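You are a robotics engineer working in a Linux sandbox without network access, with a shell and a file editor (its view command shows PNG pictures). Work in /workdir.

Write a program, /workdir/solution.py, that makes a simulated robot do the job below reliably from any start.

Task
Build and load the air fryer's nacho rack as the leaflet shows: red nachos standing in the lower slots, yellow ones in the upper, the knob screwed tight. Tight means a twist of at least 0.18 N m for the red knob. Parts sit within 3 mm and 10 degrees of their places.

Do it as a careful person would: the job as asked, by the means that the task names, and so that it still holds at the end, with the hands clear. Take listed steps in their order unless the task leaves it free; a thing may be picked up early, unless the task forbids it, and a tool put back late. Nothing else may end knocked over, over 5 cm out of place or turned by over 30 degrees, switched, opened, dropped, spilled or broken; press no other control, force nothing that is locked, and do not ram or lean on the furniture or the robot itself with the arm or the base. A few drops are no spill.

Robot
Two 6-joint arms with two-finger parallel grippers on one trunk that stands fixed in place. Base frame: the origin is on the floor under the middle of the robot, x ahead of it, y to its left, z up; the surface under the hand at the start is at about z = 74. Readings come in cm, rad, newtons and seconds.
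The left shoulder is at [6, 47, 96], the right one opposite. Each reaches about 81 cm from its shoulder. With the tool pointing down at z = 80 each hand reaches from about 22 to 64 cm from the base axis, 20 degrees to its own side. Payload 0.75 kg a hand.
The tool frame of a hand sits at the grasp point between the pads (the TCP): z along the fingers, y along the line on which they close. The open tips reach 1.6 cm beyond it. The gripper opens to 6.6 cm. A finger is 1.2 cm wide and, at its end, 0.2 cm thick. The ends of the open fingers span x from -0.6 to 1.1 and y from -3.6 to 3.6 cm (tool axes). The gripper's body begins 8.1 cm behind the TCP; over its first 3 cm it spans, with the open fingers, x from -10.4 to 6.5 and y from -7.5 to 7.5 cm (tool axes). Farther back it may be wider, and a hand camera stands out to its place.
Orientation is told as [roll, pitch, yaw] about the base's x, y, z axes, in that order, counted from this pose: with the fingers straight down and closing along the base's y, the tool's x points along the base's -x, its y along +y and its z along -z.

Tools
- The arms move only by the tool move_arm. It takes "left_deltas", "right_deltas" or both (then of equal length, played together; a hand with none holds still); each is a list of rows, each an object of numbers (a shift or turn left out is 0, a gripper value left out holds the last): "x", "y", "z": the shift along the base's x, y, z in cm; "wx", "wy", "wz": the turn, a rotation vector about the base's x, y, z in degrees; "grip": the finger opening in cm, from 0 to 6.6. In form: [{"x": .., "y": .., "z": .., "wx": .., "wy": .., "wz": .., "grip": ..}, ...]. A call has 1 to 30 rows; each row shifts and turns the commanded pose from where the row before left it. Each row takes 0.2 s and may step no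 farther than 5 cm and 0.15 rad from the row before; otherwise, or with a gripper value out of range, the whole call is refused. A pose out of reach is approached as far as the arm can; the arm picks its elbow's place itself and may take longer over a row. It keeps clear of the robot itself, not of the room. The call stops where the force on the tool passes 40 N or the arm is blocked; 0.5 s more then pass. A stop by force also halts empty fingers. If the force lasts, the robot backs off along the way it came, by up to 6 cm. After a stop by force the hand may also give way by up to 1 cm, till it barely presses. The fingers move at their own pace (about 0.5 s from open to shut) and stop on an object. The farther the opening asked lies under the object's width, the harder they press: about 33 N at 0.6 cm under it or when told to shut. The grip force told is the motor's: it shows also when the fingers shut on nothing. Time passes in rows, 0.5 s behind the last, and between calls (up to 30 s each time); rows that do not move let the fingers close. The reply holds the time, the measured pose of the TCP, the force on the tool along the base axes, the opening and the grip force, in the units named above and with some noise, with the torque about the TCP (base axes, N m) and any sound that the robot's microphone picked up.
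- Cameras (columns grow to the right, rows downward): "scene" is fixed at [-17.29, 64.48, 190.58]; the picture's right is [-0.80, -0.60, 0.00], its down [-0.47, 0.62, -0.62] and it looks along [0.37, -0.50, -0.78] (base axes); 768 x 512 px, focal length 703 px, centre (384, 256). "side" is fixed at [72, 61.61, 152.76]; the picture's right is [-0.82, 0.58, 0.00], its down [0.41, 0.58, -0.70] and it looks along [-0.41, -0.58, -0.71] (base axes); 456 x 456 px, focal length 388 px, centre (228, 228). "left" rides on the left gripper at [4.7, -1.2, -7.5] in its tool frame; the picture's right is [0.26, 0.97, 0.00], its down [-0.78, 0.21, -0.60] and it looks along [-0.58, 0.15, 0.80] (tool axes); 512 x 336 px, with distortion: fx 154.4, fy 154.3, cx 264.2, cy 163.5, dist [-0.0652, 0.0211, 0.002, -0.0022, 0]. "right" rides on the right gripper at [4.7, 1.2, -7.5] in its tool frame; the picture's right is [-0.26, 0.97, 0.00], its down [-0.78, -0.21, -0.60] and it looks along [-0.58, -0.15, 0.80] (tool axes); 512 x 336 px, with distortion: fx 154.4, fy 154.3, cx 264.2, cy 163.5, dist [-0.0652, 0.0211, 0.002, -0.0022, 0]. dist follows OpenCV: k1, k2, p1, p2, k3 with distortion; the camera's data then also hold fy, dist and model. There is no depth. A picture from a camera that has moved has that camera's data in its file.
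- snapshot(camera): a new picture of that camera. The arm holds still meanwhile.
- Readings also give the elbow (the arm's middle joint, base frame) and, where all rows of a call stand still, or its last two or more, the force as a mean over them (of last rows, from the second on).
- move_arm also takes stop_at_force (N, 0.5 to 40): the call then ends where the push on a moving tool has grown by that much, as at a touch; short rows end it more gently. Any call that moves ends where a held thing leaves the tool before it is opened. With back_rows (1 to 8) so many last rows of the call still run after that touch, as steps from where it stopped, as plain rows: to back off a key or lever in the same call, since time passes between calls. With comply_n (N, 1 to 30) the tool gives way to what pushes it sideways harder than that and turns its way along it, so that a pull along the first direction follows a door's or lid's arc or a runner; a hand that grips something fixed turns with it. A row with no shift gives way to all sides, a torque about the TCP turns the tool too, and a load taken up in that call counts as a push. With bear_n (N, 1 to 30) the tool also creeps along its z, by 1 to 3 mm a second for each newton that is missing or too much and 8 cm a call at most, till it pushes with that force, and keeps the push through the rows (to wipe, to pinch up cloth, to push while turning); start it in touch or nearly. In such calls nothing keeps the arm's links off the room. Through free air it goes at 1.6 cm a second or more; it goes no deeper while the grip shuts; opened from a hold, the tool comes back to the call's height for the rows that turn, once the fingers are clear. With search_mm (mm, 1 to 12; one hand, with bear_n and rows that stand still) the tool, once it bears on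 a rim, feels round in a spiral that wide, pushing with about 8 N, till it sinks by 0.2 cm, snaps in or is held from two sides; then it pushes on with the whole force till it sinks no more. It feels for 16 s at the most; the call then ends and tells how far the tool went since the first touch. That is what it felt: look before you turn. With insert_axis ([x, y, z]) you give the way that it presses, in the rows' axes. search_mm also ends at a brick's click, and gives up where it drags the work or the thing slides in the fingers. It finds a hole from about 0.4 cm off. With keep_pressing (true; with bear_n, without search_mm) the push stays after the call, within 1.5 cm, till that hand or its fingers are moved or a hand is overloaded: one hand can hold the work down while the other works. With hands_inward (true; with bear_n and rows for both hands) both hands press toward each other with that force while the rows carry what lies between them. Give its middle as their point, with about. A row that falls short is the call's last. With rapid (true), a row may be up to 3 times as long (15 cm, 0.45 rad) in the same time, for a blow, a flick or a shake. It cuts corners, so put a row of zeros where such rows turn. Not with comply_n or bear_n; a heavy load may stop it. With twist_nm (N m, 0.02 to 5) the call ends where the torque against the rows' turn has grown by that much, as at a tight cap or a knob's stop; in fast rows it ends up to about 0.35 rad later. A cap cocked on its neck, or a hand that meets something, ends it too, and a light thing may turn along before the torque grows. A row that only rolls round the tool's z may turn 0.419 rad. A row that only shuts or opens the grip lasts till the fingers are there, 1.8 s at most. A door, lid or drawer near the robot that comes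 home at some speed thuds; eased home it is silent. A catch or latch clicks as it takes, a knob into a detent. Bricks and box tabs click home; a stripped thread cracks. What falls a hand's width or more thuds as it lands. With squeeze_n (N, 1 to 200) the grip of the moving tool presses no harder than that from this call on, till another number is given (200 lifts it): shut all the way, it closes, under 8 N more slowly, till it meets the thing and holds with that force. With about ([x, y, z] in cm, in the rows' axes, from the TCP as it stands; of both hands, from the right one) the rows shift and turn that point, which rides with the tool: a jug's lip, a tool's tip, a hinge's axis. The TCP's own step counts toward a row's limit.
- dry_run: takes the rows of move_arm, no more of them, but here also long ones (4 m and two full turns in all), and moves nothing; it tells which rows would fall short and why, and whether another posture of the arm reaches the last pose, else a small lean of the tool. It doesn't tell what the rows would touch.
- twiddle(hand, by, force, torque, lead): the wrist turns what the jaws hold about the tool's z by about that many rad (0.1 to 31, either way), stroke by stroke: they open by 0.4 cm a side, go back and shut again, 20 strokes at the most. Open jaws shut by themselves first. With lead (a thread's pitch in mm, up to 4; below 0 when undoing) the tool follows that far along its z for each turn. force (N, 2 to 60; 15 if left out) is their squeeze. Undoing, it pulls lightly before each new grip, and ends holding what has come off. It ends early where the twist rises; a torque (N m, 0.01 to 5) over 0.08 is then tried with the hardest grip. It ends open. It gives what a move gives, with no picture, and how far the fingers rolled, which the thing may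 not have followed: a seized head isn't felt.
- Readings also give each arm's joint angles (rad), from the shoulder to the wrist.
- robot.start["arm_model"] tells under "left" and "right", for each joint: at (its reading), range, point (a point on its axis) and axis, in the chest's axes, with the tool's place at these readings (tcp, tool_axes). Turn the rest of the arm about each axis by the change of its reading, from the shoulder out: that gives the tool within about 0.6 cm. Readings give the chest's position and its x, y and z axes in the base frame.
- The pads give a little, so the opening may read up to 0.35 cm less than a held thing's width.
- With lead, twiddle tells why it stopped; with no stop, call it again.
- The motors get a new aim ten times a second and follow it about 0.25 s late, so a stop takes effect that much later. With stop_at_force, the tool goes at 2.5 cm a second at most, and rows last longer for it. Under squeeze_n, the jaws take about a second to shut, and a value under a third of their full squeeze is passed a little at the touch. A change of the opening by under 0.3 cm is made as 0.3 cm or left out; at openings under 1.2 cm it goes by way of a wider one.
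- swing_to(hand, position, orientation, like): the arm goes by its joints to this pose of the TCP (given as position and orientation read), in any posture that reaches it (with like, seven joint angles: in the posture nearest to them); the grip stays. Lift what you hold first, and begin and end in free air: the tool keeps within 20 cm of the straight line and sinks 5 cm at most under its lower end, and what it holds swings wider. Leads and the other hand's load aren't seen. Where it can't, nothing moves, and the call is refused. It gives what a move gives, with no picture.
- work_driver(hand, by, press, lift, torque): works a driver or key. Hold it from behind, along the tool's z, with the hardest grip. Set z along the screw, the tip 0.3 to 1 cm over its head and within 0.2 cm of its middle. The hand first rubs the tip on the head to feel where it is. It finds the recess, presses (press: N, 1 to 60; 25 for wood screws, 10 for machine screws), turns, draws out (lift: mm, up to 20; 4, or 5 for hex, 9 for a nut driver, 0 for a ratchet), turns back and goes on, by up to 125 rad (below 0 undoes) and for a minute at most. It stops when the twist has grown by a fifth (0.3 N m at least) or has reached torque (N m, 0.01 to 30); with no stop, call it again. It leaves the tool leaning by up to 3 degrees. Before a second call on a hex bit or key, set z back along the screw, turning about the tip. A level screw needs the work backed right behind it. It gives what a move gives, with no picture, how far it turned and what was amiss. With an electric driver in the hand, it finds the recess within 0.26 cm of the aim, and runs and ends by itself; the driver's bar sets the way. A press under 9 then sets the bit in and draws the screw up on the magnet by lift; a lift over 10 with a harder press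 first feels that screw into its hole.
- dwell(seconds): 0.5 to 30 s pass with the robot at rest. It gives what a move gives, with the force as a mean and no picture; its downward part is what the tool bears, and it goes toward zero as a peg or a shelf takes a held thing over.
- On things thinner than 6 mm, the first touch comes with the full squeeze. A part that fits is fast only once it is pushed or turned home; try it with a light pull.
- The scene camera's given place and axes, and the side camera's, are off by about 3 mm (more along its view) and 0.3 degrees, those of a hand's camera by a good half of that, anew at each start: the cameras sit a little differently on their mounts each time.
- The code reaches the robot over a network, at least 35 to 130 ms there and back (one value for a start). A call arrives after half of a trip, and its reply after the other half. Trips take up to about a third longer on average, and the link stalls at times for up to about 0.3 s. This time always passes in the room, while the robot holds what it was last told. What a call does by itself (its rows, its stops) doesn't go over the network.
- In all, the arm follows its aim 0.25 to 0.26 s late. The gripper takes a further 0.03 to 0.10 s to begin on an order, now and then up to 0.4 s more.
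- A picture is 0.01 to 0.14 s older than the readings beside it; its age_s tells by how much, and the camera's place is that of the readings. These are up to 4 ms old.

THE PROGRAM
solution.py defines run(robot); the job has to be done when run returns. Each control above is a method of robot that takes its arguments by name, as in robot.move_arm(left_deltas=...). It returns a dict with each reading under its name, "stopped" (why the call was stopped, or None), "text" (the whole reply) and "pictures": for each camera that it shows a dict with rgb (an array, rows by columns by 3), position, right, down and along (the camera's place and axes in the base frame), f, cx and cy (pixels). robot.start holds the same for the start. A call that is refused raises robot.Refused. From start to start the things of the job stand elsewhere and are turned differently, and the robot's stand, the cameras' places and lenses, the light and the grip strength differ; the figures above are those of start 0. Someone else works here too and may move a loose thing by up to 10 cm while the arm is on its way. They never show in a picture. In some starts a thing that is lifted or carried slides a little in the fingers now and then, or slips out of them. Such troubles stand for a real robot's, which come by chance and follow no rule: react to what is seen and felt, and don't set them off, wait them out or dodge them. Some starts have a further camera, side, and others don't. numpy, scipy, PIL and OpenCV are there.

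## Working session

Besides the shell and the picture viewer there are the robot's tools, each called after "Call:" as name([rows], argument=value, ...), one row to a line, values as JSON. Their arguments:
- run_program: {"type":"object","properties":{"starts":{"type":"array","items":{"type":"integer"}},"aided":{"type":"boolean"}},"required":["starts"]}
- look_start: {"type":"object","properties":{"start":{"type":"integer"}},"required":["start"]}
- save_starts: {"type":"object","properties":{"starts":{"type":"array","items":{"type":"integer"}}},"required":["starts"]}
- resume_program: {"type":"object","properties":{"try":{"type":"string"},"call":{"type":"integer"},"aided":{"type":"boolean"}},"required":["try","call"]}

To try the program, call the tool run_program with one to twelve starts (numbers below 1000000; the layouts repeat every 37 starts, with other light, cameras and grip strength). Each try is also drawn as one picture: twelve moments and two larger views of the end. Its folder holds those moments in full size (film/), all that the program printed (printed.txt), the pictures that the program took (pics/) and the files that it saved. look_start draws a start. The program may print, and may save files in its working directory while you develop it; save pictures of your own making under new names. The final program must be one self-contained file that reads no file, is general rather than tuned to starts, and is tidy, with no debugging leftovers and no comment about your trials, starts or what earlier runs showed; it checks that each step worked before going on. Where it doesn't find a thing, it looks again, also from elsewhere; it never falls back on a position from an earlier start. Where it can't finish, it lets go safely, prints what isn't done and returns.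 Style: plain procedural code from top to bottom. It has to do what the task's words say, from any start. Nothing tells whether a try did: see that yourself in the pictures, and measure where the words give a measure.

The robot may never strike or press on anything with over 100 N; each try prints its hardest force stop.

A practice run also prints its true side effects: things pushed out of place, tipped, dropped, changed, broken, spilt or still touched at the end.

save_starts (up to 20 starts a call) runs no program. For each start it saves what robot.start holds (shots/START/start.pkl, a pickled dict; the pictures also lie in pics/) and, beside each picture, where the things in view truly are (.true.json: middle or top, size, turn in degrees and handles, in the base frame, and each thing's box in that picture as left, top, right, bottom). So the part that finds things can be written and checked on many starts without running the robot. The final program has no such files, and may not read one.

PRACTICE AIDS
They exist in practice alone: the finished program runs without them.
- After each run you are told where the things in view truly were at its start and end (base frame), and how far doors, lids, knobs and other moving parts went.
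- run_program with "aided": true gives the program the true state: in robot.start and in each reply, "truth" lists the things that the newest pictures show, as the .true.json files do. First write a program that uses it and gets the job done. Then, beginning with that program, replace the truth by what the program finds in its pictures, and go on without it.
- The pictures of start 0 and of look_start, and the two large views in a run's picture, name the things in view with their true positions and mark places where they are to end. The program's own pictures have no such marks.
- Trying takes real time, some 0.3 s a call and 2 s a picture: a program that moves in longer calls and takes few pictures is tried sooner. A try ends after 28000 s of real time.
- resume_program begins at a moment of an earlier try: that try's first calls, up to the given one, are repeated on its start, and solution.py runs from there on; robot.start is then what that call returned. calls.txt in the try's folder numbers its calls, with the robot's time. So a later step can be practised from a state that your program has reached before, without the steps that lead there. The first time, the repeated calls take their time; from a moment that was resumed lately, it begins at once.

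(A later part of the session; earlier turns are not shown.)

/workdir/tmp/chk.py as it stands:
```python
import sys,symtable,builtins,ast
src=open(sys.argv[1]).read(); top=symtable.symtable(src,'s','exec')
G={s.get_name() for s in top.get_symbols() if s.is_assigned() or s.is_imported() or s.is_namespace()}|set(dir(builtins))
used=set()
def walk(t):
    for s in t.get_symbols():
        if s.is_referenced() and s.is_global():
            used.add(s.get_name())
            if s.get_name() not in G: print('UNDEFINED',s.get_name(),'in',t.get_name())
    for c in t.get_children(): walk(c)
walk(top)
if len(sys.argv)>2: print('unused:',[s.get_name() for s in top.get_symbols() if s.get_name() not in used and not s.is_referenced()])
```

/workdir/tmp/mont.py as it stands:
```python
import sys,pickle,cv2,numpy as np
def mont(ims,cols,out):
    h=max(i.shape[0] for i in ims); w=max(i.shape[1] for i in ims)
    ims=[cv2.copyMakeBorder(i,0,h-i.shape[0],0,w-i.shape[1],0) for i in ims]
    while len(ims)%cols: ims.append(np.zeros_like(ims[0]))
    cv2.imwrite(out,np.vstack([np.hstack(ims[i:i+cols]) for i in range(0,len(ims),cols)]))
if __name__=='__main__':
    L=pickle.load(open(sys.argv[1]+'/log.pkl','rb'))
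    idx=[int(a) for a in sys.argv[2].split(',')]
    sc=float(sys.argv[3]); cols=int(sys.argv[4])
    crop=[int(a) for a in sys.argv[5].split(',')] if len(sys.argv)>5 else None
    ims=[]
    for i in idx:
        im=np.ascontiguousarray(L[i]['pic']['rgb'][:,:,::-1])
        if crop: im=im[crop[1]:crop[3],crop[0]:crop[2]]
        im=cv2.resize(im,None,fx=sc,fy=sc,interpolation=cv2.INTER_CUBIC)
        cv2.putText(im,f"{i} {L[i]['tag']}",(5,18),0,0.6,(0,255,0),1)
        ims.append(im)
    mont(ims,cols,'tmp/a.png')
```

```bash
cd /workdir; cat > src/a_arm.py <<'E'
from types import SimpleNamespace

import cv2
import numpy as np
from scipy.ndimage import gaussian_filter, map_coordinates
from scipy.optimize import least_squares
from scipy.spatial.transform import Rotation

# Lengths are in cm, angles in rad, poses are 4 x 4 matrices in the base frame.
DEG = np.pi / 180
UPPER_ARM, FOREARM, HAND = 30.585, 30.0, 19.98
REACH = 58.6
WIDE = 6.6
DOWN = np.diag([-1.0, 1.0, -1.0, 1.0])

job = SimpleNamespace()


# ---------------------------------------------------------------- geometry

def shift(x=0.0, y=0.0, z=0.0):
    pose = np.eye(4)
    pose[:3, 3] = x, y, z
    return pose


def turn(x=0.0, y=0.0, z=0.0):
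    pose = np.eye(4)
    pose[:3, :3] = cv2.Rodrigues(np.array([x, y, z], float))[0]
    return pose


def placed(x, y, z, yaw=0.0):
    return shift(x, y, z) @ turn(z=yaw)


def nudge(six):
    return shift(*six[:3]) @ turn(*six[3:])


def turn_of(pose):
    return Rotation.from_matrix(pose[:3, :3]).as_rotvec()


def gap(a, b):
    """Shift and turn from pose a to pose b, along the base's axes."""
    return np.r_[b[:3, 3] - a[:3, 3], turn_of(b @ inv(a))]


def inv(pose):
    return np.linalg.inv(pose)


def apply(pose, points):
    return np.asarray(points, float) @ pose[:3, :3].T + pose[:3, 3]


def yaw_of(pose):
    return np.arctan2(-pose[0, 1], pose[1, 1])


def wrap(angle, period=2 * np.pi):
    return (angle + period / 2) % period - period / 2


def apart(a, b):
    return np.hypot(a[0] - b[0], a[1] - b[1])


def bearing(a, b):
    return np.arctan2(b[1] - a[1], b[0] - a[0])


def heading(angle):
    return np.array([np.cos(angle), np.sin(angle), 0.0])


def tool_at(point, yaw, lean=0.0):
    """Fingers down at the point, the camera looking along yaw, the tips leaning that way."""
    return placed(*point, yaw) @ turn(y=-lean) @ DOWN


# ---------------------------------------------------------------- the arms

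def forward(arm, q):
    return (shift(*arm.shoulder) @ turn(z=q[0]) @ turn(y=q[1]) @ shift(z=UPPER_ARM) @ turn(y=q[2])
            @ shift(z=FOREARM) @ turn(z=q[3]) @ turn(y=q[4]) @ turn(z=q[5]) @ shift(z=HAND))


def wrist(arm, pose):
    return pose[:3, 3] - HAND * pose[:3, 2] - arm.shoulder


def inverse(arm, pose):
    w = wrist(arm, pose)
    waist = np.arctan2(w[1], w[0])
    elbow = np.arccos(np.clip((w @ w - UPPER_ARM ** 2 - FOREARM ** 2) / (2 * UPPER_ARM * FOREARM), -1, 0.96))
    lift = np.arctan2(np.hypot(w[0], w[1]), w[2]) - np.arctan2(FOREARM * np.sin(elbow),
                                                              UPPER_ARM + FOREARM * np.cos(elbow))
    m = (turn(z=waist) @ turn(y=lift + elbow)).T[:3, :3] @ pose[:3, :3]
    return np.array([waist, lift, elbow, np.arctan2(m[1, 2], m[0, 2]), np.arccos(m[2, 2]),
                     np.arctan2(m[2, 1], -m[2, 0])])


def reaches(arm, pose):
    return np.linalg.norm(wrist(arm, pose)) <= REACH


def read_pose(arm, reply):
    pose = shift(*reply[arm.side + "_position"])
    pose[:3, :3] = Rotation.from_euler("xyz", reply[arm.side + "_orientation"]).as_matrix()
    return pose @ DOWN


def take(reply):
    for arm in job.arms:
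        arm.q = inverse(arm, read_pose(arm, reply))
        arm.opening = reply[arm.side + "_opening"]
        arm.force = np.array(reply[arm.side + "_contact_force"], float)
    return reply


def where(arm):
    """The true pose of the tool: the readings, corrected by the calibration."""
    return forward(arm, arm.q + arm.offsets)


def aim(arm, q, play):
    """The command that holds the joints at q; each joint trails it by its band of friction."""
    stretch = UPPER_ARM * np.sin(q[1]) + FOREARM * np.sin(q[1] + q[2])
    band = np.array([2.2, 9.0 + 0.15 * stretch, 4.5, 3.5, 3.5, 2.2]) / 1000
    return forward(arm, q + play * band)


def drive(arm, poses, rest=0, **options):
    """Lead the tool through true poses, one for each row. Returns why it stopped, if it did."""
    q, play, rows = arm.q, arm.play, []
    for pose in poses:
        goal = inverse(arm, pose) - arm.offsets
        after = np.clip(play + (goal - q) / 0.0008, -1, 1)
        step = gap(aim(arm, q, play), aim(arm, goal, after))
        parts = int(max(np.linalg.norm(step[:3]) / 4.9, np.linalg.norm(step[3:]) / 0.145)) + 1
        values = np.r_[step[:3], step[3:] / DEG] / parts
        rows += [dict(zip(("x", "y", "z", "wx", "wy", "wz"), values.tolist()))] * parts
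        q, play = goal, after
    rows += [{}] * rest
    arm.play = play
    for first in range(0, len(rows), 30):
        reply = take(job.robot.move_arm(**{arm.side + "_deltas": rows[first:first + 30]}, **options))
        if reply["stopped"]:
            return reply["stopped"]
    return None


def line(arm, start, end, speed):
    """Poses along a straight line, easing in and out; the wrist never rolls through its stop."""
    ends = []
    for pose in (start, end):
        facing = bearing(arm.shoulder, pose[:3, 3])
        yaw = facing + wrap(yaw_of(pose) - facing)
        ends.append(np.r_[pose[:3, 3], yaw, turn_of(turn(z=-yaw) @ pose @ DOWN)])
    change = ends[1] - ends[0]
    length = max(np.linalg.norm(change[:3]), 22 * np.linalg.norm(change[3:]))
    count = int(length / (0.2 * speed) * 1.3) + 1
    t = np.arange(1, count + 1) / count
    return [placed(*v[:4]) @ turn(*v[4:]) @ DOWN
            for v in ends[0] + np.outer(t - 0.1 * np.sin(2 * np.pi * t), change)]


def glide(arm, *stops, speed=16.0, **options):
    poses = [where(arm)]
    for stop in stops:
        poses += line(arm, poses[-1], stop, speed)
    return drive(arm, poses[1:], **options)


def settle(arm, pose, within=0.06):
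    """Correct the tool's place until the readings agree with the pose."""
    for _ in range(6):
        error = gap(where(arm), pose)
        if np.hypot(*error[:2]) < within and abs(error[2]) < 2.5 * within and max(abs(error[3:])) < 0.2 * within:
            return True
        glide(arm, pose, speed=8.0, rest=1)
    return False


def grip(arm, opening, **options):
    """Open or shut the fingers and return the opening that they reach."""
    take(job.robot.move_arm(**{arm.side + "_deltas": [{"grip": float(opening)}]}, **options))
    return arm.opening


def new_arm(side, start):
    shoulder = np.add(start["chest position"], start["arm_model"][side]["point"][1])
    arm = SimpleNamespace(side=side, shoulder=shoulder, offsets=np.zeros(6), play=np.zeros(6),
                          tint=np.ones(3))
    arm.mount = inv(read_pose(arm, start)) @ camera_pose(start["pictures"][side])
    arm.lens = arm.mount
    return arm


E
cat > src/b_see.py <<'E'
# ---------------------------------------------------------------- pictures

TABLE_COLOUR = np.array([110.0, 140.0, 180.0])
FINGER = np.array([(x, y, z) for x, z, thick in ((0.9, 1.8, 0.4), (-0.8, 1.8, 0.4), (1.4, -0.5, 1.2), (1.9, -3.0, 3.4),
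                                                  (2.4, -6.0, 3.6), (-3.5, -6.5, 3.6)) for y in (-0.08, thick)])


def camera_pose(picture):
    pose = shift(*picture["position"])
    pose[:3, :3] = Rotation.from_matrix(np.array([picture[k] for k in ("right", "down", "along")]).T).as_matrix()
    return pose


def project(view, points):
    local = apply(inv(view.pose), points)
    depth = np.maximum(local[..., 2], 0.05)
    x, y = np.clip(local[..., 0] / depth, -3, 3), np.clip(local[..., 1] / depth, -3, 3)
    k1, k2, p1, p2, k3 = view.dist
    r = x * x + y * y
    g = 1 + r * (k1 + r * (k2 + r * k3))
    x, y = x * g + 2 * p1 * x * y + p2 * (r + 2 * x * x), y * g + p1 * (r + 2 * y * y) + 2 * p2 * x * y
    return np.stack([x, y], -1) * view.focal + view.centre


def outline(view, body, spacing=2.5):
    """Points round the silhouette of a convex body, and the silhouette's direction at each."""
    local = apply(inv(view.pose), body)
    flat = local[:, :2] / np.maximum(local[:, 2:], 0.05)
    corners = body[cv2.convexHull(flat.astype(np.float32), returnPoints=False).ravel()]
    sides = np.roll(corners, -1, 0) - corners
    pixels = project(view, corners)
    run = np.r_[0, np.cumsum(np.linalg.norm(np.roll(pixels, -1, 0) - pixels, axis=1) + 1e-9)]
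    count = int(np.clip(run[-1] / spacing, 10, 240))
    at = np.interp((np.arange(count) + 0.5) / count * run[-1], run, np.arange(len(run)))
    k = at.astype(int)
    return corners[k] + sides[k] * (at - k)[:, None], sides[k] / np.linalg.norm(sides[k], axis=1)[:, None]


def cover(view, body):
    """The pixels that a convex body hides."""
    mask = np.zeros(view.rgb.shape[:2], np.uint8)
    cv2.fillPoly(mask, [np.rint(project(view, outline(view, body)[0])).astype(np.int32)], 1)
    return mask > 0


def make_view(arm, picture):
    """A picture of a hand's camera with its true pose, its colours balanced on the blue table."""
    rgb = np.asarray(picture["rgb"], np.float32)
    table = rgb[(rgb[..., 2] > 1.25 * rgb[..., 0]) & (rgb[..., 2] > 80)]
    if len(table) > 3000:
        arm.tint = TABLE_COLOUR / np.median(table, 0)
    view = SimpleNamespace(rgb=(rgb * arm.tint).astype(np.float32), dist=picture.get("dist", np.zeros(5)),
                           focal=np.array([picture["f"], picture.get("fy", picture["f"])]),
                           centre=np.array([picture["cx"], picture["cy"]]) - 0.5,
                           q=inverse(arm, camera_pose(picture) @ inv(arm.mount)))
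    view.tool = forward(arm, view.q + arm.offsets)
    view.pose = view.tool @ arm.lens
    view.clear = np.ones(rgb.shape[:2], bool)
    for side in (-1, 1):
        view.clear &= ~cover(view, apply(view.tool, (FINGER + (0, arm.opening / 2, 0)) * (1, side, 1)))
    return view


def look(arm):
    return make_view(arm, job.robot.snapshot(camera=arm.side)["pictures"][arm.side])


def colours(view):
    r, g, b = np.moveaxis(cv2.GaussianBlur(view.rgb, (0, 0), 0.7), 2, 0)
    blue = (b > 1.28 * r) & (b > 70)
    warm = (r > 1.4 * b) & (r > 60)
    red = warm & (r > 1.7 * g)
    yellow = warm & (r < 1.24 * g)
    dark = ~blue & ~warm & (g < 100)
    return SimpleNamespace(blue=blue, warm=warm, red=red, yellow=yellow, dark=dark, grey=~(blue | warm | dark))


def sample(view, image, points):
    """The image's values at points of the room; NaN where the camera does not see them."""
    pixels = project(view, points).astype(np.float32)
    values = cv2.remap(np.where(view.clear, image, np.nan).astype(np.float32), pixels[..., 0], pixels[..., 1],
                       cv2.INTER_LINEAR, borderValue=np.nan)
    return np.where(apply(inv(view.pose), points)[..., 2] > 0.5, values, np.nan)


def grid(middle, half, cell, z):
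    steps = np.arange(-round(half / cell), round(half / cell) + 1) * cell
    return np.stack(np.broadcast_arrays(middle[0] + steps[:, None], middle[1] + steps, z), -1)


def find_edges(view, image, bodies, width):
    """Where the image rises most steeply on the way out of each body, near its silhouette."""
    points, along = map(np.concatenate, zip(*[outline(view, body) for body in bodies]))
    pixels = project(view, points)
    normals = (project(view, points + 0.01 * along) - pixels)[:, ::-1] * (1, -1)
    normals /= np.linalg.norm(normals, axis=1)[:, None] + 1e-12
    steps = np.arange(-width - 1.5, width + 1.51, 0.25)
    probes = pixels[:, None] + normals[:, None] * steps[:, None]
    profile = map_coordinates(image, [probes[..., 1], probes[..., 0]], order=1, cval=np.nan)
    seen = np.isfinite(profile).all(1)
    rise = np.nan_to_num(profile[:, 8:] - profile[:, :-8])
    steps = steps[4:-4]
    k = 2 + (rise * np.exp(-0.3 * (steps / width) ** 2))[:, 2:-2].argmax(1)
    before, peak, after = (rise[np.arange(len(k)), k + d] for d in (-2, 0, 2))
    found = seen & (peak > 7) & (peak >= np.maximum(before, after))
    offset = steps[k] + 0.25 * (before - after) / np.minimum(before - 2 * peak + after, -1e-6)
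    return points[found], (pixels + normals * offset[:, None])[found], normals[found], seen.sum()


def fit(views, paint, bodies, pose, spread, widths=(6, 3, 2, 1.5)):
    """Fit a thing's pose to its edges in the views.

    paint(view) gives an image that is lower inside the bodies than outside, NaN where it must not
    be used. spread says how far the pose may be off, along and about the thing's own axes.
    Returns the pose, the share of the visible outline that lies on edges, and how many points do.
    """
    images = [np.where(view.clear, gaussian_filter(paint(view), 0.6), np.nan) for view in views]
    spread, change = np.array(spread, float), np.zeros(6)
    for width in widths:
        now = pose @ nudge(change * spread)
        edges = [find_edges(view, image, [apply(now, body) for body in bodies], width)
                 for view, image in zip(views, images)]

        def misses(x):
            moved = pose @ nudge(x * spread) @ inv(now)
            return np.concatenate([((project(view, apply(moved, points)) - pixels) * normals).sum(1)
                                   for view, (points, pixels, normals, _) in zip(views, edges)])

        for _ in range(5):
            miss = misses(change)
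            slope = np.array([misses(change + 1e-4 * e) - miss for e in np.eye(6)]).T / 1e-4
            weight = 1 / (1 + (miss / (0.25 * width)) ** 2) / (0.5 * width) ** 2
            change -= np.linalg.solve(slope.T * weight @ slope + np.eye(6), slope.T @ (weight * miss) + change)
    good = int((abs(misses(change)) < 0.7).sum())
    return pose @ nudge(change * spread), good / max(sum(edge[3] for edge in edges), 1), good


def ring(radius, z, count=40, x=0.0, y=0.0):
    angles = np.arange(count) * 2 * np.pi / count
    return np.c_[x + radius * np.cos(angles), y + radius * np.sin(angles), np.full(count, z)]


def find_disc(view, mask, radius, z, near, within):
    """The middle of the best disc of the mask near a place, and how well it stands out."""
    cell = 0.4
    points = grid(near, within + radius + 2, cell, z)
    values = sample(view, mask, points)
    seen = np.isfinite(values).astype(np.float32)
    distance = np.hypot(*grid((0, 0), radius + 2, cell, 0).T[:2])
    means = []
    for part in (distance < radius, (distance > radius) & (distance < radius + 2)):
        kernel = (part / part.sum()).astype(np.float32)
        share = cv2.filter2D(seen, -1, kernel, borderType=cv2.BORDER_CONSTANT)
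        total = cv2.filter2D(np.nan_to_num(values), -1, kernel, borderType=cv2.BORDER_CONSTANT)
        means.append(np.where(share > 0.35, total / np.maximum(share, 0.35), np.nan))
    score = np.nan_to_num(means[0] - means[1]) * (apart(points.T, near).T <= within)
    best = np.unravel_index(score.argmax(), score.shape)
    return points[best], score[best]


# ---------------------------------------------------------------- the racks

PLATE = 0.27
HOLE_PLACES = [(r * np.cos(a), r * np.sin(a), size) for r, size in ((6.8, 0.733), (4.8, 0.575))
               for a in (22.5 + 45 * np.arange(8)) * DEG]
HOLES = [ring(size, 0, 16, x, y) for x, y, size in HOLE_PLACES]


def rack_paint(view):
    return view.rgb[..., 0]


def match_holes(view, pose, within):
    """The shift and turn in its plane that best lay a rack's holes on dark spots."""
    cell = 0.15
    points = grid((0, 0), within + 7.5, cell, 0)
    image = sample(view, np.log(rack_paint(view) + 20), apply(pose, points))
    seen = np.isfinite(image)

    def blur(size):
        return gaussian_filter(np.nan_to_num(image), size / cell) / (gaussian_filter(seen * 1.0, size / cell) + 1e-6)

    spots = np.clip(blur(0.75) - blur(0.3), -0.1, 0.1) * seen
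    middle, span = len(points) // 2, int(within / cell)
    best = (-np.inf, pose)
    for yaw in np.arange(-22.5, 22.5, 1.5) * DEG:
        cells = middle + np.rint(apply(turn(z=yaw), HOLE_PLACES)[:, :2] / cell).astype(int)
        score = sum(spots[i - span:i + span + 1, j - span:j + span + 1] for i, j in cells)
        i, j = np.unravel_index(score.argmax(), score.shape)
        if score[i, j] > best[0]:
            best = score[i, j], pose @ placed((i - span) * cell, (j - span) * cell, 0, yaw)
    return best[1]


def see_loose_rack(view, near, within, spread):
    """A rack that lies on the table within some distance of a place, or None."""
    middle, score = find_disc(view, colours(view).grey, 8.4, job.table + 0.5, near, within)
    if score < 0.35:
        return None
    guess = match_holes(view, shift(middle[0], middle[1], job.table + PLATE), 1.2)
    pose, share, count = fit([view], rack_paint, HOLES, guess, spread, (4, 3, 2, 1.5))
    return pose if share > 0.55 and count > 50 else None


def solve_calibration(arm, sights):
    """Fit the joints' offsets and the camera's seat so that all views show the rack in one place."""
    last = forward(arm, sights[-1][0] + arm.offsets) @ arm.lens @ sights[-1][1]
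    doubt = np.r_[0.012, 0.015, 0.015, 0.06, 0.06, 0.06, [0.15] * 3, [0.004] * 3, 5, 5, 0.1, 1]

    def rack(x):
        return placed(last[0, 3] + x[12], last[1, 3] + x[13], job.table + PLATE + x[14], yaw_of(last) + x[15])

    def errors(x):
        rows = np.array([gap(rack(x), forward(arm, q + x[:6]) @ arm.mount @ nudge(x[6:12]) @ seen)
                         for q, seen in sights])
        rows[:, 5] = wrap(rows[:, 5], 45 * DEG)
        return rows / (0.04, 0.04, 0.05, 0.004, 0.004, 0.002)

    x = doubt * least_squares(lambda u: np.r_[errors(u * doubt).ravel(), u], np.r_[arm.offsets, [0] * 10] / doubt,
                              loss="soft_l1", f_scale=2).x
    arm.offsets, arm.lens = x[:6], arm.mount @ nudge(x[6:12])
    return rack(x), abs(errors(x)).max()


E
cat > src/dev.py <<'E'
# ---- development wrapper (never part of the final program)
import pickle, base64, zlib, time
np.set_printoptions(precision=2, suppress=True, linewidth=160)
DEV = SimpleNamespace(n=0, log=[], moves=[], marks={}, last=None, truth=None)
class Spy:
    def __init__(s, robot): s._r = robot; s.Refused = robot.Refused; s.start = robot.start
    def __getattr__(s, name):
        f = getattr(s._r, name)
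        def call(**kw):
            out = f(**kw); DEV.n += 1
            if name == 'snapshot':
                DEV.truth = out.get('truth')
                import sys
                fr = sys._getframe(1); tag = []
                while fr and len(tag) < 4: tag.append(fr.f_code.co_name); fr = fr.f_back
                arm = [a for a in job.arms if a.side == kw['camera']]
                DEV.log.append(dict(n=DEV.n, cam=kw['camera'], pic=dict(out['pictures'][kw['camera']]), truth=out.get('truth'), tag='<'.join(tag[1:]),
                                    arm=pickle.loads(pickle.dumps(arm[0])) if arm else None, job=pickle.dumps({k: v for k, v in vars(job).items() if k not in ('robot', 'floor')})))
            else:
                DEV.last = out
                DEV.moves.append((DEV.n, name, kw, {k: v for k, v in out.items() if k not in ('pictures', 'truth')}))
            return out
        return call
def mark(name):
    DEV.marks[name] = (DEV.n, base64.b64encode(zlib.compress(pickle.dumps({k: v for k, v in vars(job).items() if k != 'robot'}))).decode())
    print('MARK', name, DEV.n, 't', DEV.last and DEV.last['clock'])
def restore(robot, n, blob):
    vars(job).update(pickle.loads(zlib.decompress(base64.b64decode(blob)))); job.robot = robot; DEV.n = n
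def dump():
    pickle.dump(DEV.log, open('log.pkl', 'wb')); pickle.dump(DEV.moves, open('mov.pkl', 'wb')); pickle.dump(DEV.marks, open('marks.pkl', 'wb'))
    if hasattr(DEV, 'extra'): pickle.dump(DEV.extra, open('extra.pkl', 'wb'))
def err(arm, pose):
    e = gap(pose, where(arm)); return np.r_[e[:3] * 10, e[3:] / DEG].round(1)
def six(p): return np.r_[p[:3, 3], turn_of(turn(z=-yaw_of(p)) @ p)[:2] / DEG, yaw_of(p) / DEG]
def run(robot):
    try: experiment(Spy(robot))
    finally: dump()
E
cat > tmp/lib.py <<'E'
import sys,glob,pickle,json; sys.path.insert(0,'/workdir/tmp')
for _f in sorted(glob.glob('/workdir/src/[a-z]_*.py')): exec(compile(open(_f).read(),_f,'exec'))
from mont import mont
np.set_printoptions(precision=2,suppress=True,linewidth=160)
job.table=74.0
def load(run): return pickle.load(open(glob.glob(f'/workdir/runs/{run}*')[0]+'/log.pkl','rb'))
def V(d):
    vars(job).update(pickle.loads(d['job'])); return make_view(d['arm'],d['pic'])
def six(p): return np.r_[p[:3, 3], turn_of(turn(z=-yaw_of(p)) @ p)[:2] / DEG, yaw_of(p) / DEG]
def draw(view,bodies=(),S=2,box=None,text='',pts=None,gain=1.0,col=(0,255,0)):
    x0,y0,x1,y1=box if box is not None else (0,0,view.rgb.shape[1],view.rgb.shape[0])
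    M=np.float32([[S,0,(.5-x0)*S-.5],[0,S,(.5-y0)*S-.5]])
    im=cv2.warpAffine(np.clip(view.rgb[...,::-1]*gain,0,255).astype(np.uint8),M,(int((x1-x0)*S),int((y1-y0)*S)),flags=cv2.INTER_CUBIC)
    P=[outline(view,b,2.0)[0] for b in bodies]+([np.asarray(pts)] if pts is not None else [])
    for p in P:
        for q in (project(view,p)-(x0,y0)+.5)*S-.5:
            if abs(q).max()<5000: cv2.circle(im,(int(round(q[0])),int(round(q[1]))),1 if S>3 else 0,col,-1)
    cv2.putText(im,text,(3,12),0,.45,(0,255,255)); return im
def around(view,p,w,h=None):
    u=project(view,np.asarray(p,float)); h=h or w; return (int(u[0]-w),int(u[1]-h),int(u[0]-w)+2*w,int(u[1]-h)+2*h)
def show(ims,cols): mont(list(ims),cols,'/workdir/tmp/a.png')
def start_arms(s):
    st=pickle.load(open(f'/workdir/shots/{s}/start.pkl','rb')); job.arms=[new_arm(h,st) for h in ('left','right')]; take(st); return st
E
cat > tmp/t1.py <<'E'
from lib import *
from lay import things
ims=[]
for s in (0,5,9,14,21,30):
    st=start_arms(s)
    arm=job.arms[s%2]; v=make_view(arm,st['pictures'][arm.side]); c=colours(v)
    im=np.zeros(v.rgb.shape,np.uint8)
    for m,col in ((c.blue,(255,100,0)),(c.warm,(60,130,180)),(c.red,(0,0,255)),(c.yellow,(0,255,255)),(c.grey,(200,200,200)),(c.dark,(40,40,40))): im[m]=col
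    a=draw(v,S=1); e=cv2.morphologyEx(v.clear.astype(np.uint8),cv2.MORPH_GRADIENT,np.ones((2,2)))>0; a[e]=(0,255,0)
    ims+=[a,im]
show([i[:250] for i in ims],4)
for s in range(37):
    st=start_arms(s); o=[]
    for arm in job.arms:
        v=make_view(arm,st['pictures'][arm.side]); o+=[TABLE_COLOUR/arm.tint]
    if s%4==0: print(s,*o,six(job.arms[0].mount)[:3],turn_of(job.arms[0].mount)/DEG)
E
python3 tmp/t1.py
```

```text
0 [135. 154. 180.] [127. 147. 174.] [ 4.68 -1.15 -7.58] [-31.12 -24.    72.43]
4 [136. 152. 173.] [150. 173. 201.] [ 4.8  -1.17 -7.6 ] [-31.17 -24.04  72.51]
8 [110. 140. 180.] [110. 140. 180.] [ 4.73 -1.36 -7.58] [-31.13 -23.87  72.55]
12 [116. 135. 148.] [110. 140. 180.] [ 4.6  -1.27 -7.59] [-31.04 -24.03  72.39]
16 [ 91. 102. 115.] [110. 140. 180.] [ 4.81 -1.19 -7.58] [-31.07 -24.02  72.37]
20 [109. 124. 139.] [116. 132. 152.] [ 4.67 -1.39 -7.58] [-31.23 -24.    72.38]
24 [115. 130. 146.] [110. 140. 180.] [ 4.62 -1.31 -7.57] [-31.22 -23.92  72.49]
28 [110. 140. 180.] [112. 128. 149.] [ 4.6  -1.22 -7.57] [-31.21 -23.97  72.42]
32 [121. 138. 155.] [114. 131. 145.] [ 4.8  -1.3  -7.57] [-31.28 -23.84  72.43]
36 [125. 147. 182.] [125. 146. 179.] [ 4.63 -1.29 -7.57] [-31.18 -23.87  72.46]
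```

View /workdir/tmp/a.png

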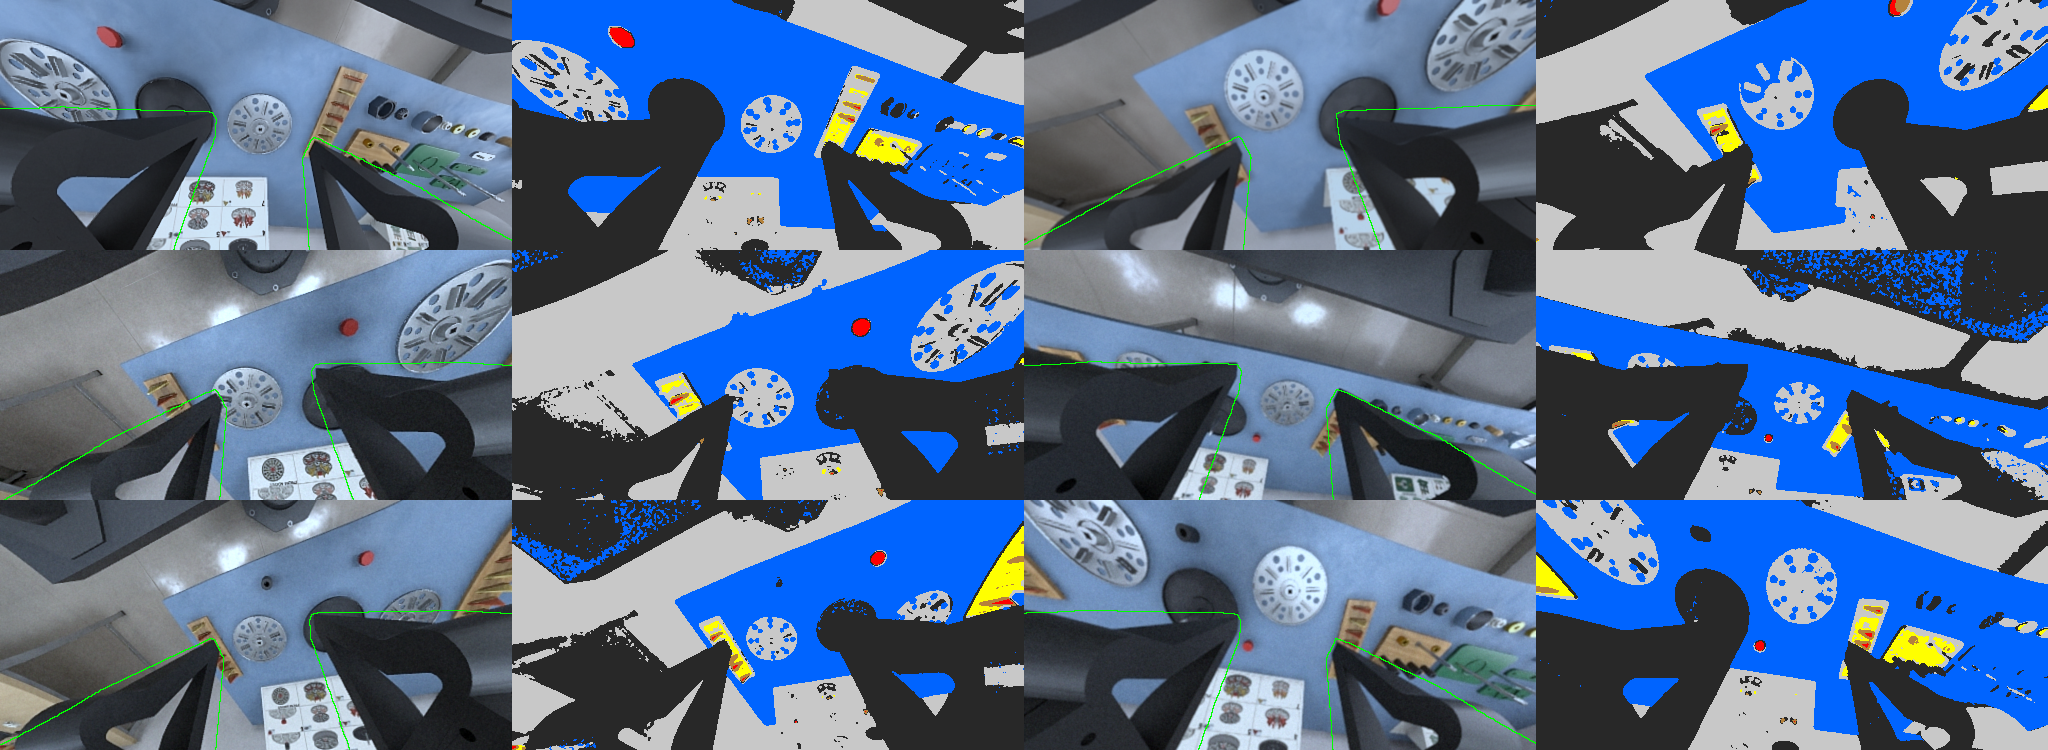

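```bash
cd /workdir; cat > tmp/t2.py <<'E'
from lib import *
R=[]
for s in range(37):
    st=start_arms(s)
    for arm in job.arms:
        v=make_view(arm,st['pictures'][arm.side]); rgb=cv2.GaussianBlur(st['pictures'][arm.side]['rgb'].astype(np.float32),(0,0),1)
        T=json.load(open(f'shots/{s}/pics/000_{arm.side}.true.json'))['things']
        rk=[t for t in T if 'rack' in t['name']]; rk=min(rk,key=lambda t:apart(t['centre'],arm.shoulder)); b=rk['box']
        pts=ring(10.5,74,60,*rk['centre'][:2])[None]
        cx,cy,w,h=(b[0]+b[2])/2,(b[1]+b[3])/2,(b[2]-b[0])/2,(b[3]-b[1])/2
        yy,xx=np.mgrid[:336,:512]; d=np.hypot((xx-cx)/w,(yy-cy)/h)
        a=rgb[(d<.8)&v.clear]; t=rgb[(d>1.15)&(d<1.35)&v.clear]
        if len(a)<200: continue
        a=a[a.sum(1)>np.percentile(a.sum(1),60)]
        f=rgb[290:,:][np.r_[0:46]][:,np.r_[60:140,400:480]].reshape(-1,3)
        uv=lambda c:[np.log(c[2]/c[0])*100,np.log(c[1]/np.sqrt(c[0]*c[2]))*100,c[1]]
        R.append(np.r_[uv(np.median(t,0)),uv(np.median(a,0)),uv(f.mean(0))])
R=np.array(R); print(len(R)); print('table u v g | rack | finger'); print(np.percentile(R,[0,10,50,90,100],axis=0).round(0))
D=np.c_[R[:,:2]-R[:,3:5],R[:,2]/R[:,5],R[:,:2]-R[:,6:8],R[:,2]/R[:,8]]; print('table-rack | table-finger'); print(np.percentile(D,[0,10,50,90,100],axis=0).round(2))
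E
python3 tmp/t2.py
```

```text
74
table u v g | rack | finger
[[  5.  -4. 109. -22.  -4. 109. -32.  -5.  21.]
 [ 15.  -2. 126. -11.  -2. 140. -20.  -3.  35.]
 [ 23.  -1. 147.  -3.  -1. 185. -10.  -1.  63.]
 [ 34.   1. 171.   5.   1. 239.   0.   0.  79.]
 [ 42.   2. 206.  14.   2. 255.   9.   2.  95.]]
table-rack | table-finger
[[18.18 -2.09  0.58 28.64 -0.67  1.67]
 [23.91 -0.81  0.63 31.79 -0.03  1.83]
 [27.5   0.04  0.81 33.66  0.74  2.4 ]
 [29.53  0.46  0.98 36.35  1.32  3.86]
 [36.54  0.77  1.12 38.77  2.2   6.08]]
```

```bash
cd /workdir; python3 - <<'E'
s=open('src/b_see.py').read()
s=s.replace("TABLE_COLOUR = np.array([110.0, 140.0, 180.0])","TABLE_COLOUR = np.array([128.0, 147.0, 168.0])")
s=s.replace('''def make_view(arm, picture):
    """A picture of a hand's camera with its true pose, its colours balanced on the blue table."""
    rgb = np.asarray(picture["rgb"], np.float32)
    table = rgb[(rgb[..., 2] > 1.25 * rgb[..., 0]) & (rgb[..., 2] > 80)]
    if len(table) > 3000:
        arm.tint = TABLE_COLOUR / np.median(table, 0)
    view = SimpleNamespace(rgb=(rgb * arm.tint).astype(np.float32), dist''','''def table_tint(picture):
    """The gains that give the table, the bluest large thing in the picture, its usual colour."""
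    rgb = cv2.GaussianBlur(np.asarray(picture["rgb"], np.float32), (0, 0), 2).reshape(-1, 3)
    rgb = rgb[rgb[:, 1] > 85]
    blueness = np.log(rgb[:, 2] + 1) - np.log(rgb[:, 0] + 1)
    return TABLE_COLOUR / np.median(rgb[blueness > np.percentile(blueness, 96) - 0.1], 0)


def make_view(arm, picture):
    """A picture of a hand's camera, with balanced colours and the camera's true pose."""
    rgb = np.asarray(picture["rgb"])
    view = SimpleNamespace(rgb=(rgb * arm.tint).astype(np.float32), dist''')
s=s.replace('''    blue = (b > 1.28 * r) & (b > 70)
    warm = (r > 1.4 * b) & (r > 60)
    red = warm & (r > 1.7 * g)
    yellow = warm & (r < 1.24 * g)
    dark = ~blue & ~warm & (g < 100)''','''    blue = b - r > 8 + 0.09 * g
    warm = r - b > 12 + 0.2 * r
    red = warm & (r > 1.75 * g)
    yellow = warm & (r < 1.26 * g)
    dark = ~blue & ~warm & (g < 95)''')
i=s.index('FINGER = '); j=s.index('\n\n\ndef camera_pose')
s=s[:i]+'''FINGER = np.array([(x, y, z) for x, z, thick in ((0.75, 1.7, 0.4), (-0.7, 1.7, 0.4), (1.1, -0.5, 1.2), (1.7, -3.0, 3.4),
                                                  (2.2, -6.0, 3.6), (-2.2, -6.5, 3.6)) for y in (-0.03, thick)])'''+s[j:]
open('src/b_see.py','w').write(s)
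s=open('src/a_arm.py').read()
s=s.replace("tint=np.ones(3))",'tint=table_tint(start["pictures"][side]))')
open('src/a_arm.py','w').write(s)
E
cat > tmp/t3.py <<'E'
from lib import *
st=start_arms(0); arm=job.arms[1]; L=load('004'); ims=[]
for i in (2,3,4,7):
    take(L[i]['last']); v=make_view(arm,L[i]['pic']); a=draw(v,S=1.5,box=(60,70,460,300),gain=1.6,text=str(arm.opening))
    e=cv2.morphologyEx(cv2.resize(v.clear[70:300,60:460].astype(np.uint8),a.shape[1::-1],interpolation=0),cv2.MORPH_GRADIENT,np.ones((2,2)))>0; a[e]=(0,255,0); ims.append(a)
    print(v.rgb[300:,400:480].mean((0,1)))
show(ims,2); import shutil; shutil.copy('tmp/a.png','tmp/b.png')
E
python3 tmp/t3.py; sed -i 's/for s in (0,5,9,14,21,30)/for s in (0,9,14,16)/' tmp/t1.py; python3 tmp/t1.py | head -4
```

```text
[104.97 101.9   98.27]
[34.77 33.91 33.94]
[85.16 82.97 79.49]
[39.91 38.45 37.36]
0 [135.32 153.59 179.17] [126.39 146.8  174.21] [ 4.68 -1.15 -7.58] [-31.12 -24.    72.43]
4 [138.61 153.47 173.5 ] [150.46 172.76 200.92] [ 4.8  -1.17 -7.6 ] [-31.17 -24.04  72.51]
8 [131.45 142.37 159.55] [131.17 139.08 150.93] [ 4.73 -1.36 -7.58] [-31.13 -23.87  72.55]
12 [123.44 140.51 151.36] [138.78 148.97 154.03] [ 4.6  -1.27 -7.59] [-31.04 -24.03  72.39]
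```

View /workdir/tmp/a.png

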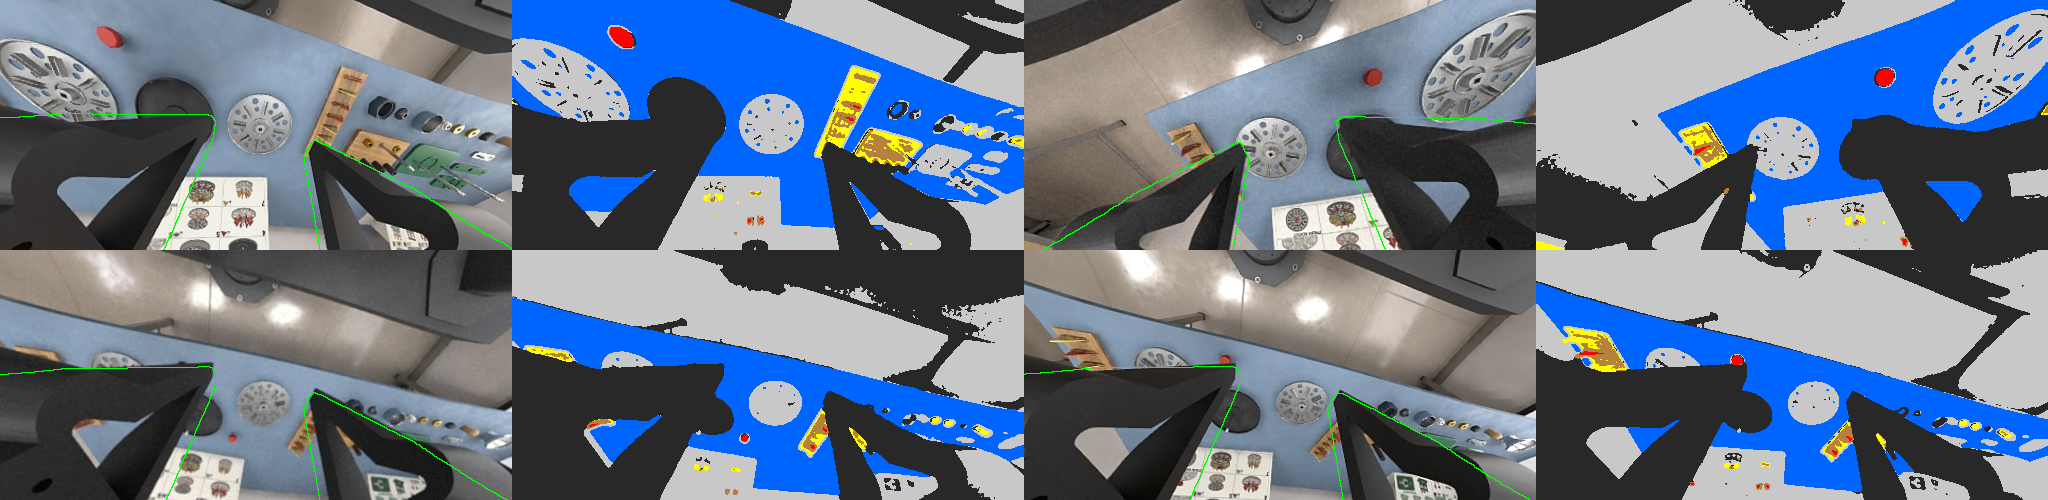

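View /workdir/tmp/b.png

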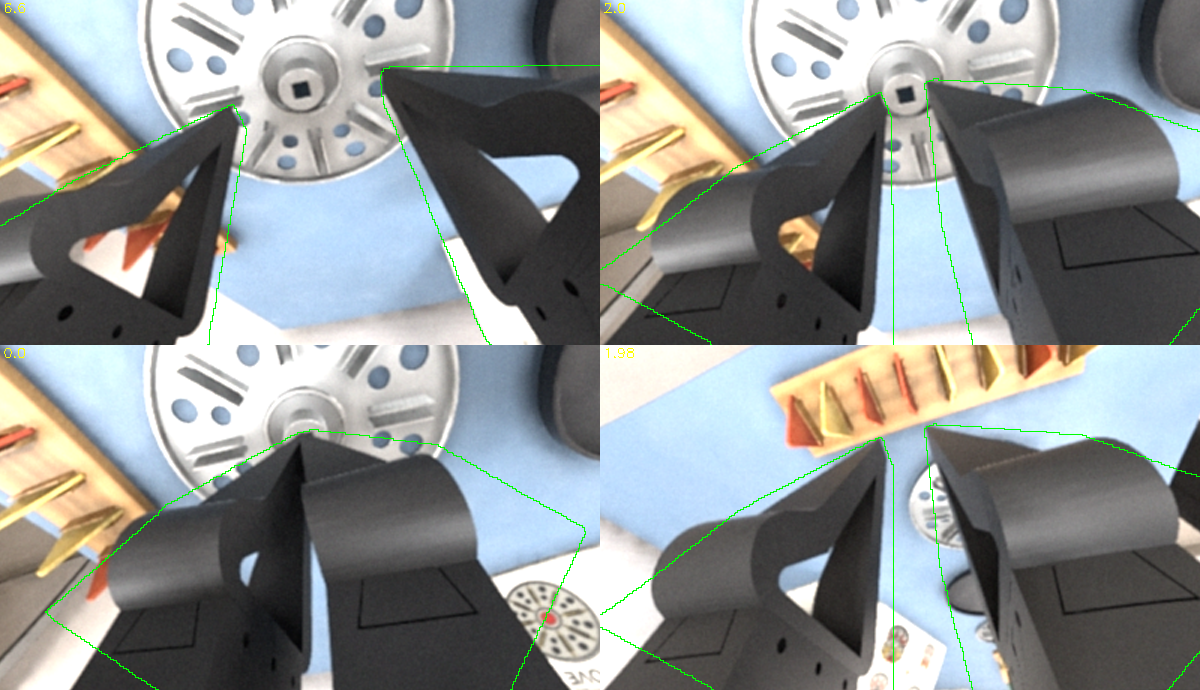

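```bash
cd /workdir; python3 - <<'E'
s=open('src/b_see.py').read()
s=s.replace('''    view.clear = np.ones(rgb.shape[:2], bool)
    for side in (-1, 1):
        view.clear &= ~cover(view, apply(view.tool, (FINGER + (0, arm.opening / 2, 0)) * (1, side, 1)))
    return view''','''    fingers = [cover(view, apply(view.tool, (FINGER + (0, arm.opening / 2, 0)) * (1, side, 1))) for side in (-1, 1)]
    view.clear = ~grow(fingers[0] | fingers[1], 2)
    return view''')
s=s.replace('''def table_tint(''','''def grow(mask, cells):
    size = 2 * cells + 1
    return cv2.dilate(mask.astype(np.uint8), cv2.getStructuringElement(cv2.MORPH_ELLIPSE, (size, size))) > 0


def table_tint(''')
open('src/b_see.py','w').write(s)
E
cat > src/c_cal.py <<'E'
def vantage(arm, target, distance, yaw=None, lean=0.0):
    """A pose within reach from which the camera sees the target, clear of the fingers."""
    facing = bearing(arm.shoulder, target)
    yaw = facing if yaw is None else yaw
    back = shift(0.22 * distance - 4.7, 0, 7.5 - distance)
    while abs(wrap(yaw - facing)) < 40 * DEG and lean < 45 * DEG and not reaches(arm, tool_at(target, yaw, lean) @ back):
        lean += 2 * DEG
    pose = tool_at(target, yaw, lean) @ back
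    while not reaches(arm, pose):
        pose = shift(*-0.5 * heading(facing)) @ pose
    return pose


CALIBRATION_VIEWS = ((0, 0, 24), (35, 0, 20), (85, 0, 19), (25, 25, 19), (0, 35, 22), (-25, 25, 19), (-85, 0, 19),
                     (-40, 0, 17), (0, 5, 15))


def calibrate(arm, rack):
    """Look at a rack from many sides, to learn where the hand truly is. Returns the rack's pose."""
    sights = []
    for k in range(3 * len(CALIBRATION_VIEWS)):
        yaw, lean, distance = CALIBRATION_VIEWS[k % len(CALIBRATION_VIEWS)]
        middle = rack[:3, 3]
        glide(arm, vantage(arm, middle, distance, bearing(arm.shoulder, middle) + yaw * DEG, lean * DEG), rest=1)
        view = look(arm)
        seen = see_loose_rack(view, middle, 13, (1, 1, 1, 0.08, 0.08, 0.05))
        if seen is None:
            continue
        sights.append((view.q, inv(view.pose) @ seen))
        rack, worst = solve_calibration(arm, sights)
        print(k, six(seen), worst, arm.offsets * 1000) #DEV
        while worst > 6 and len(sights) > 1:
            sights.pop(0)
            rack, worst = solve_calibration(arm, sights)
        if len(sights) == len(CALIBRATION_VIEWS):
            return rack
    return None
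E
cat > mk.sh <<'E'
#!/bin/bash
# usage: mk.sh experiment.py  (dev build)  |  mk.sh  (final build)
cd /workdir
if [ -n "$1" ]; then cat src/[a-z]_*.py | sed 's/^def run(robot)/def real_run(robot)/' | cat - src/dev.py "$@" > solution.py
else cat src/[a-z]_*.py | grep -v '#DEV' > solution.py; fi
python3 tmp/chk.py solution.py
E
chmod +x mk.sh; cat > tmp/e1.py <<'E'
def experiment(robot):
    job.robot = robot; job.table = 74.0; st = robot.start
    job.arms = [new_arm(h, st) for h in ('left', 'right')]; take(st)
    T = st['truth']; T = T['things'] if isinstance(T, dict) else T
    for arm in job.arms:
        v = make_view(arm, st['pictures'][arm.side])
        c, score = find_disc(v, colours(v).grey, 8.4, 74.5, (44, np.sign(arm.shoulder[1]) * 22), 22)
        arm.rack = calibrate(arm, shift(*c)); print('rack', six(arm.rack), 'lens', six(inv(arm.mount) @ arm.lens))
        glide(arm, tool_at((32, arm.shoulder[1] * 0.8, 98), 0))
    mark('cal')
    rng = np.random.default_rng(0)
    for arm in job.arms:
        for k in range(5):
            p = arm.shoulder + rng.choice([45, 56]) * heading(-np.sign(arm.shoulder[1]) * rng.uniform(0, 0.5)); p[2] = 90
            P = tool_at(p, bearing(arm.shoulder, p) + rng.uniform(-1.5, 1.5))
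            glide(arm, P, rest=1); o = [err(arm, P)]; n = DEV.n; settle(arm, P); o.append(DEV.n - n); o.append(err(arm, P))
            P = shift(z=-2.5) @ P; glide(arm, P, speed=4, rest=1); print(*o, 'down', err(arm, P))
        glide(arm, tool_at((32, arm.shoulder[1] * 0.8, 98), 0))
    arm = job.arms[1]
    def views(p, L):
        for yaw, lean, d in L:
            glide(arm, vantage(arm, np.array(p, float), d, bearing(arm.shoulder, p) + yaw * DEG, lean * DEG), rest=1); look(arm)
    views((47, -3, 76), [(0, 0, 30)])
    pan = [t for t in (DEV.truth['things'] if isinstance(DEV.truth, dict) else DEV.truth) if 'pan' in t['name']][0]['centre']; print(pan)
    views((pan[0], pan[1], 76), [(0, 30, 24), (0, 50, 24), (25, 50, 20)])
    views((pan[0], pan[1], 83), [(0, 15, 13), (0, 55, 13), (-30, 55, 13)])
    glide(arm, shift(z=8) @ where(arm))
    views((34.8, -13.5, 75.5), [(0, 0, 20), (0, 0, 12), (-60, 35, 15), (-90, 45, 15)])
    glide(arm, shift(z=8) @ where(arm))
    views((29.5, -22.1, 76), [(0, 0, 20), (0, 0, 12), (-30, 35, 15)])
    glide(arm, shift(z=8) @ where(arm))
    views((48, -40.9, 76), [(0, 0, 28), (80, 0, 20), (-95, 0, 20), (80, 0, 15), (0, 30, 17), (-40, 30, 17)])
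    glide(arm, shift(z=8) @ where(arm))
E
./mk.sh tmp/e1.py
```

```text
(no output)
```

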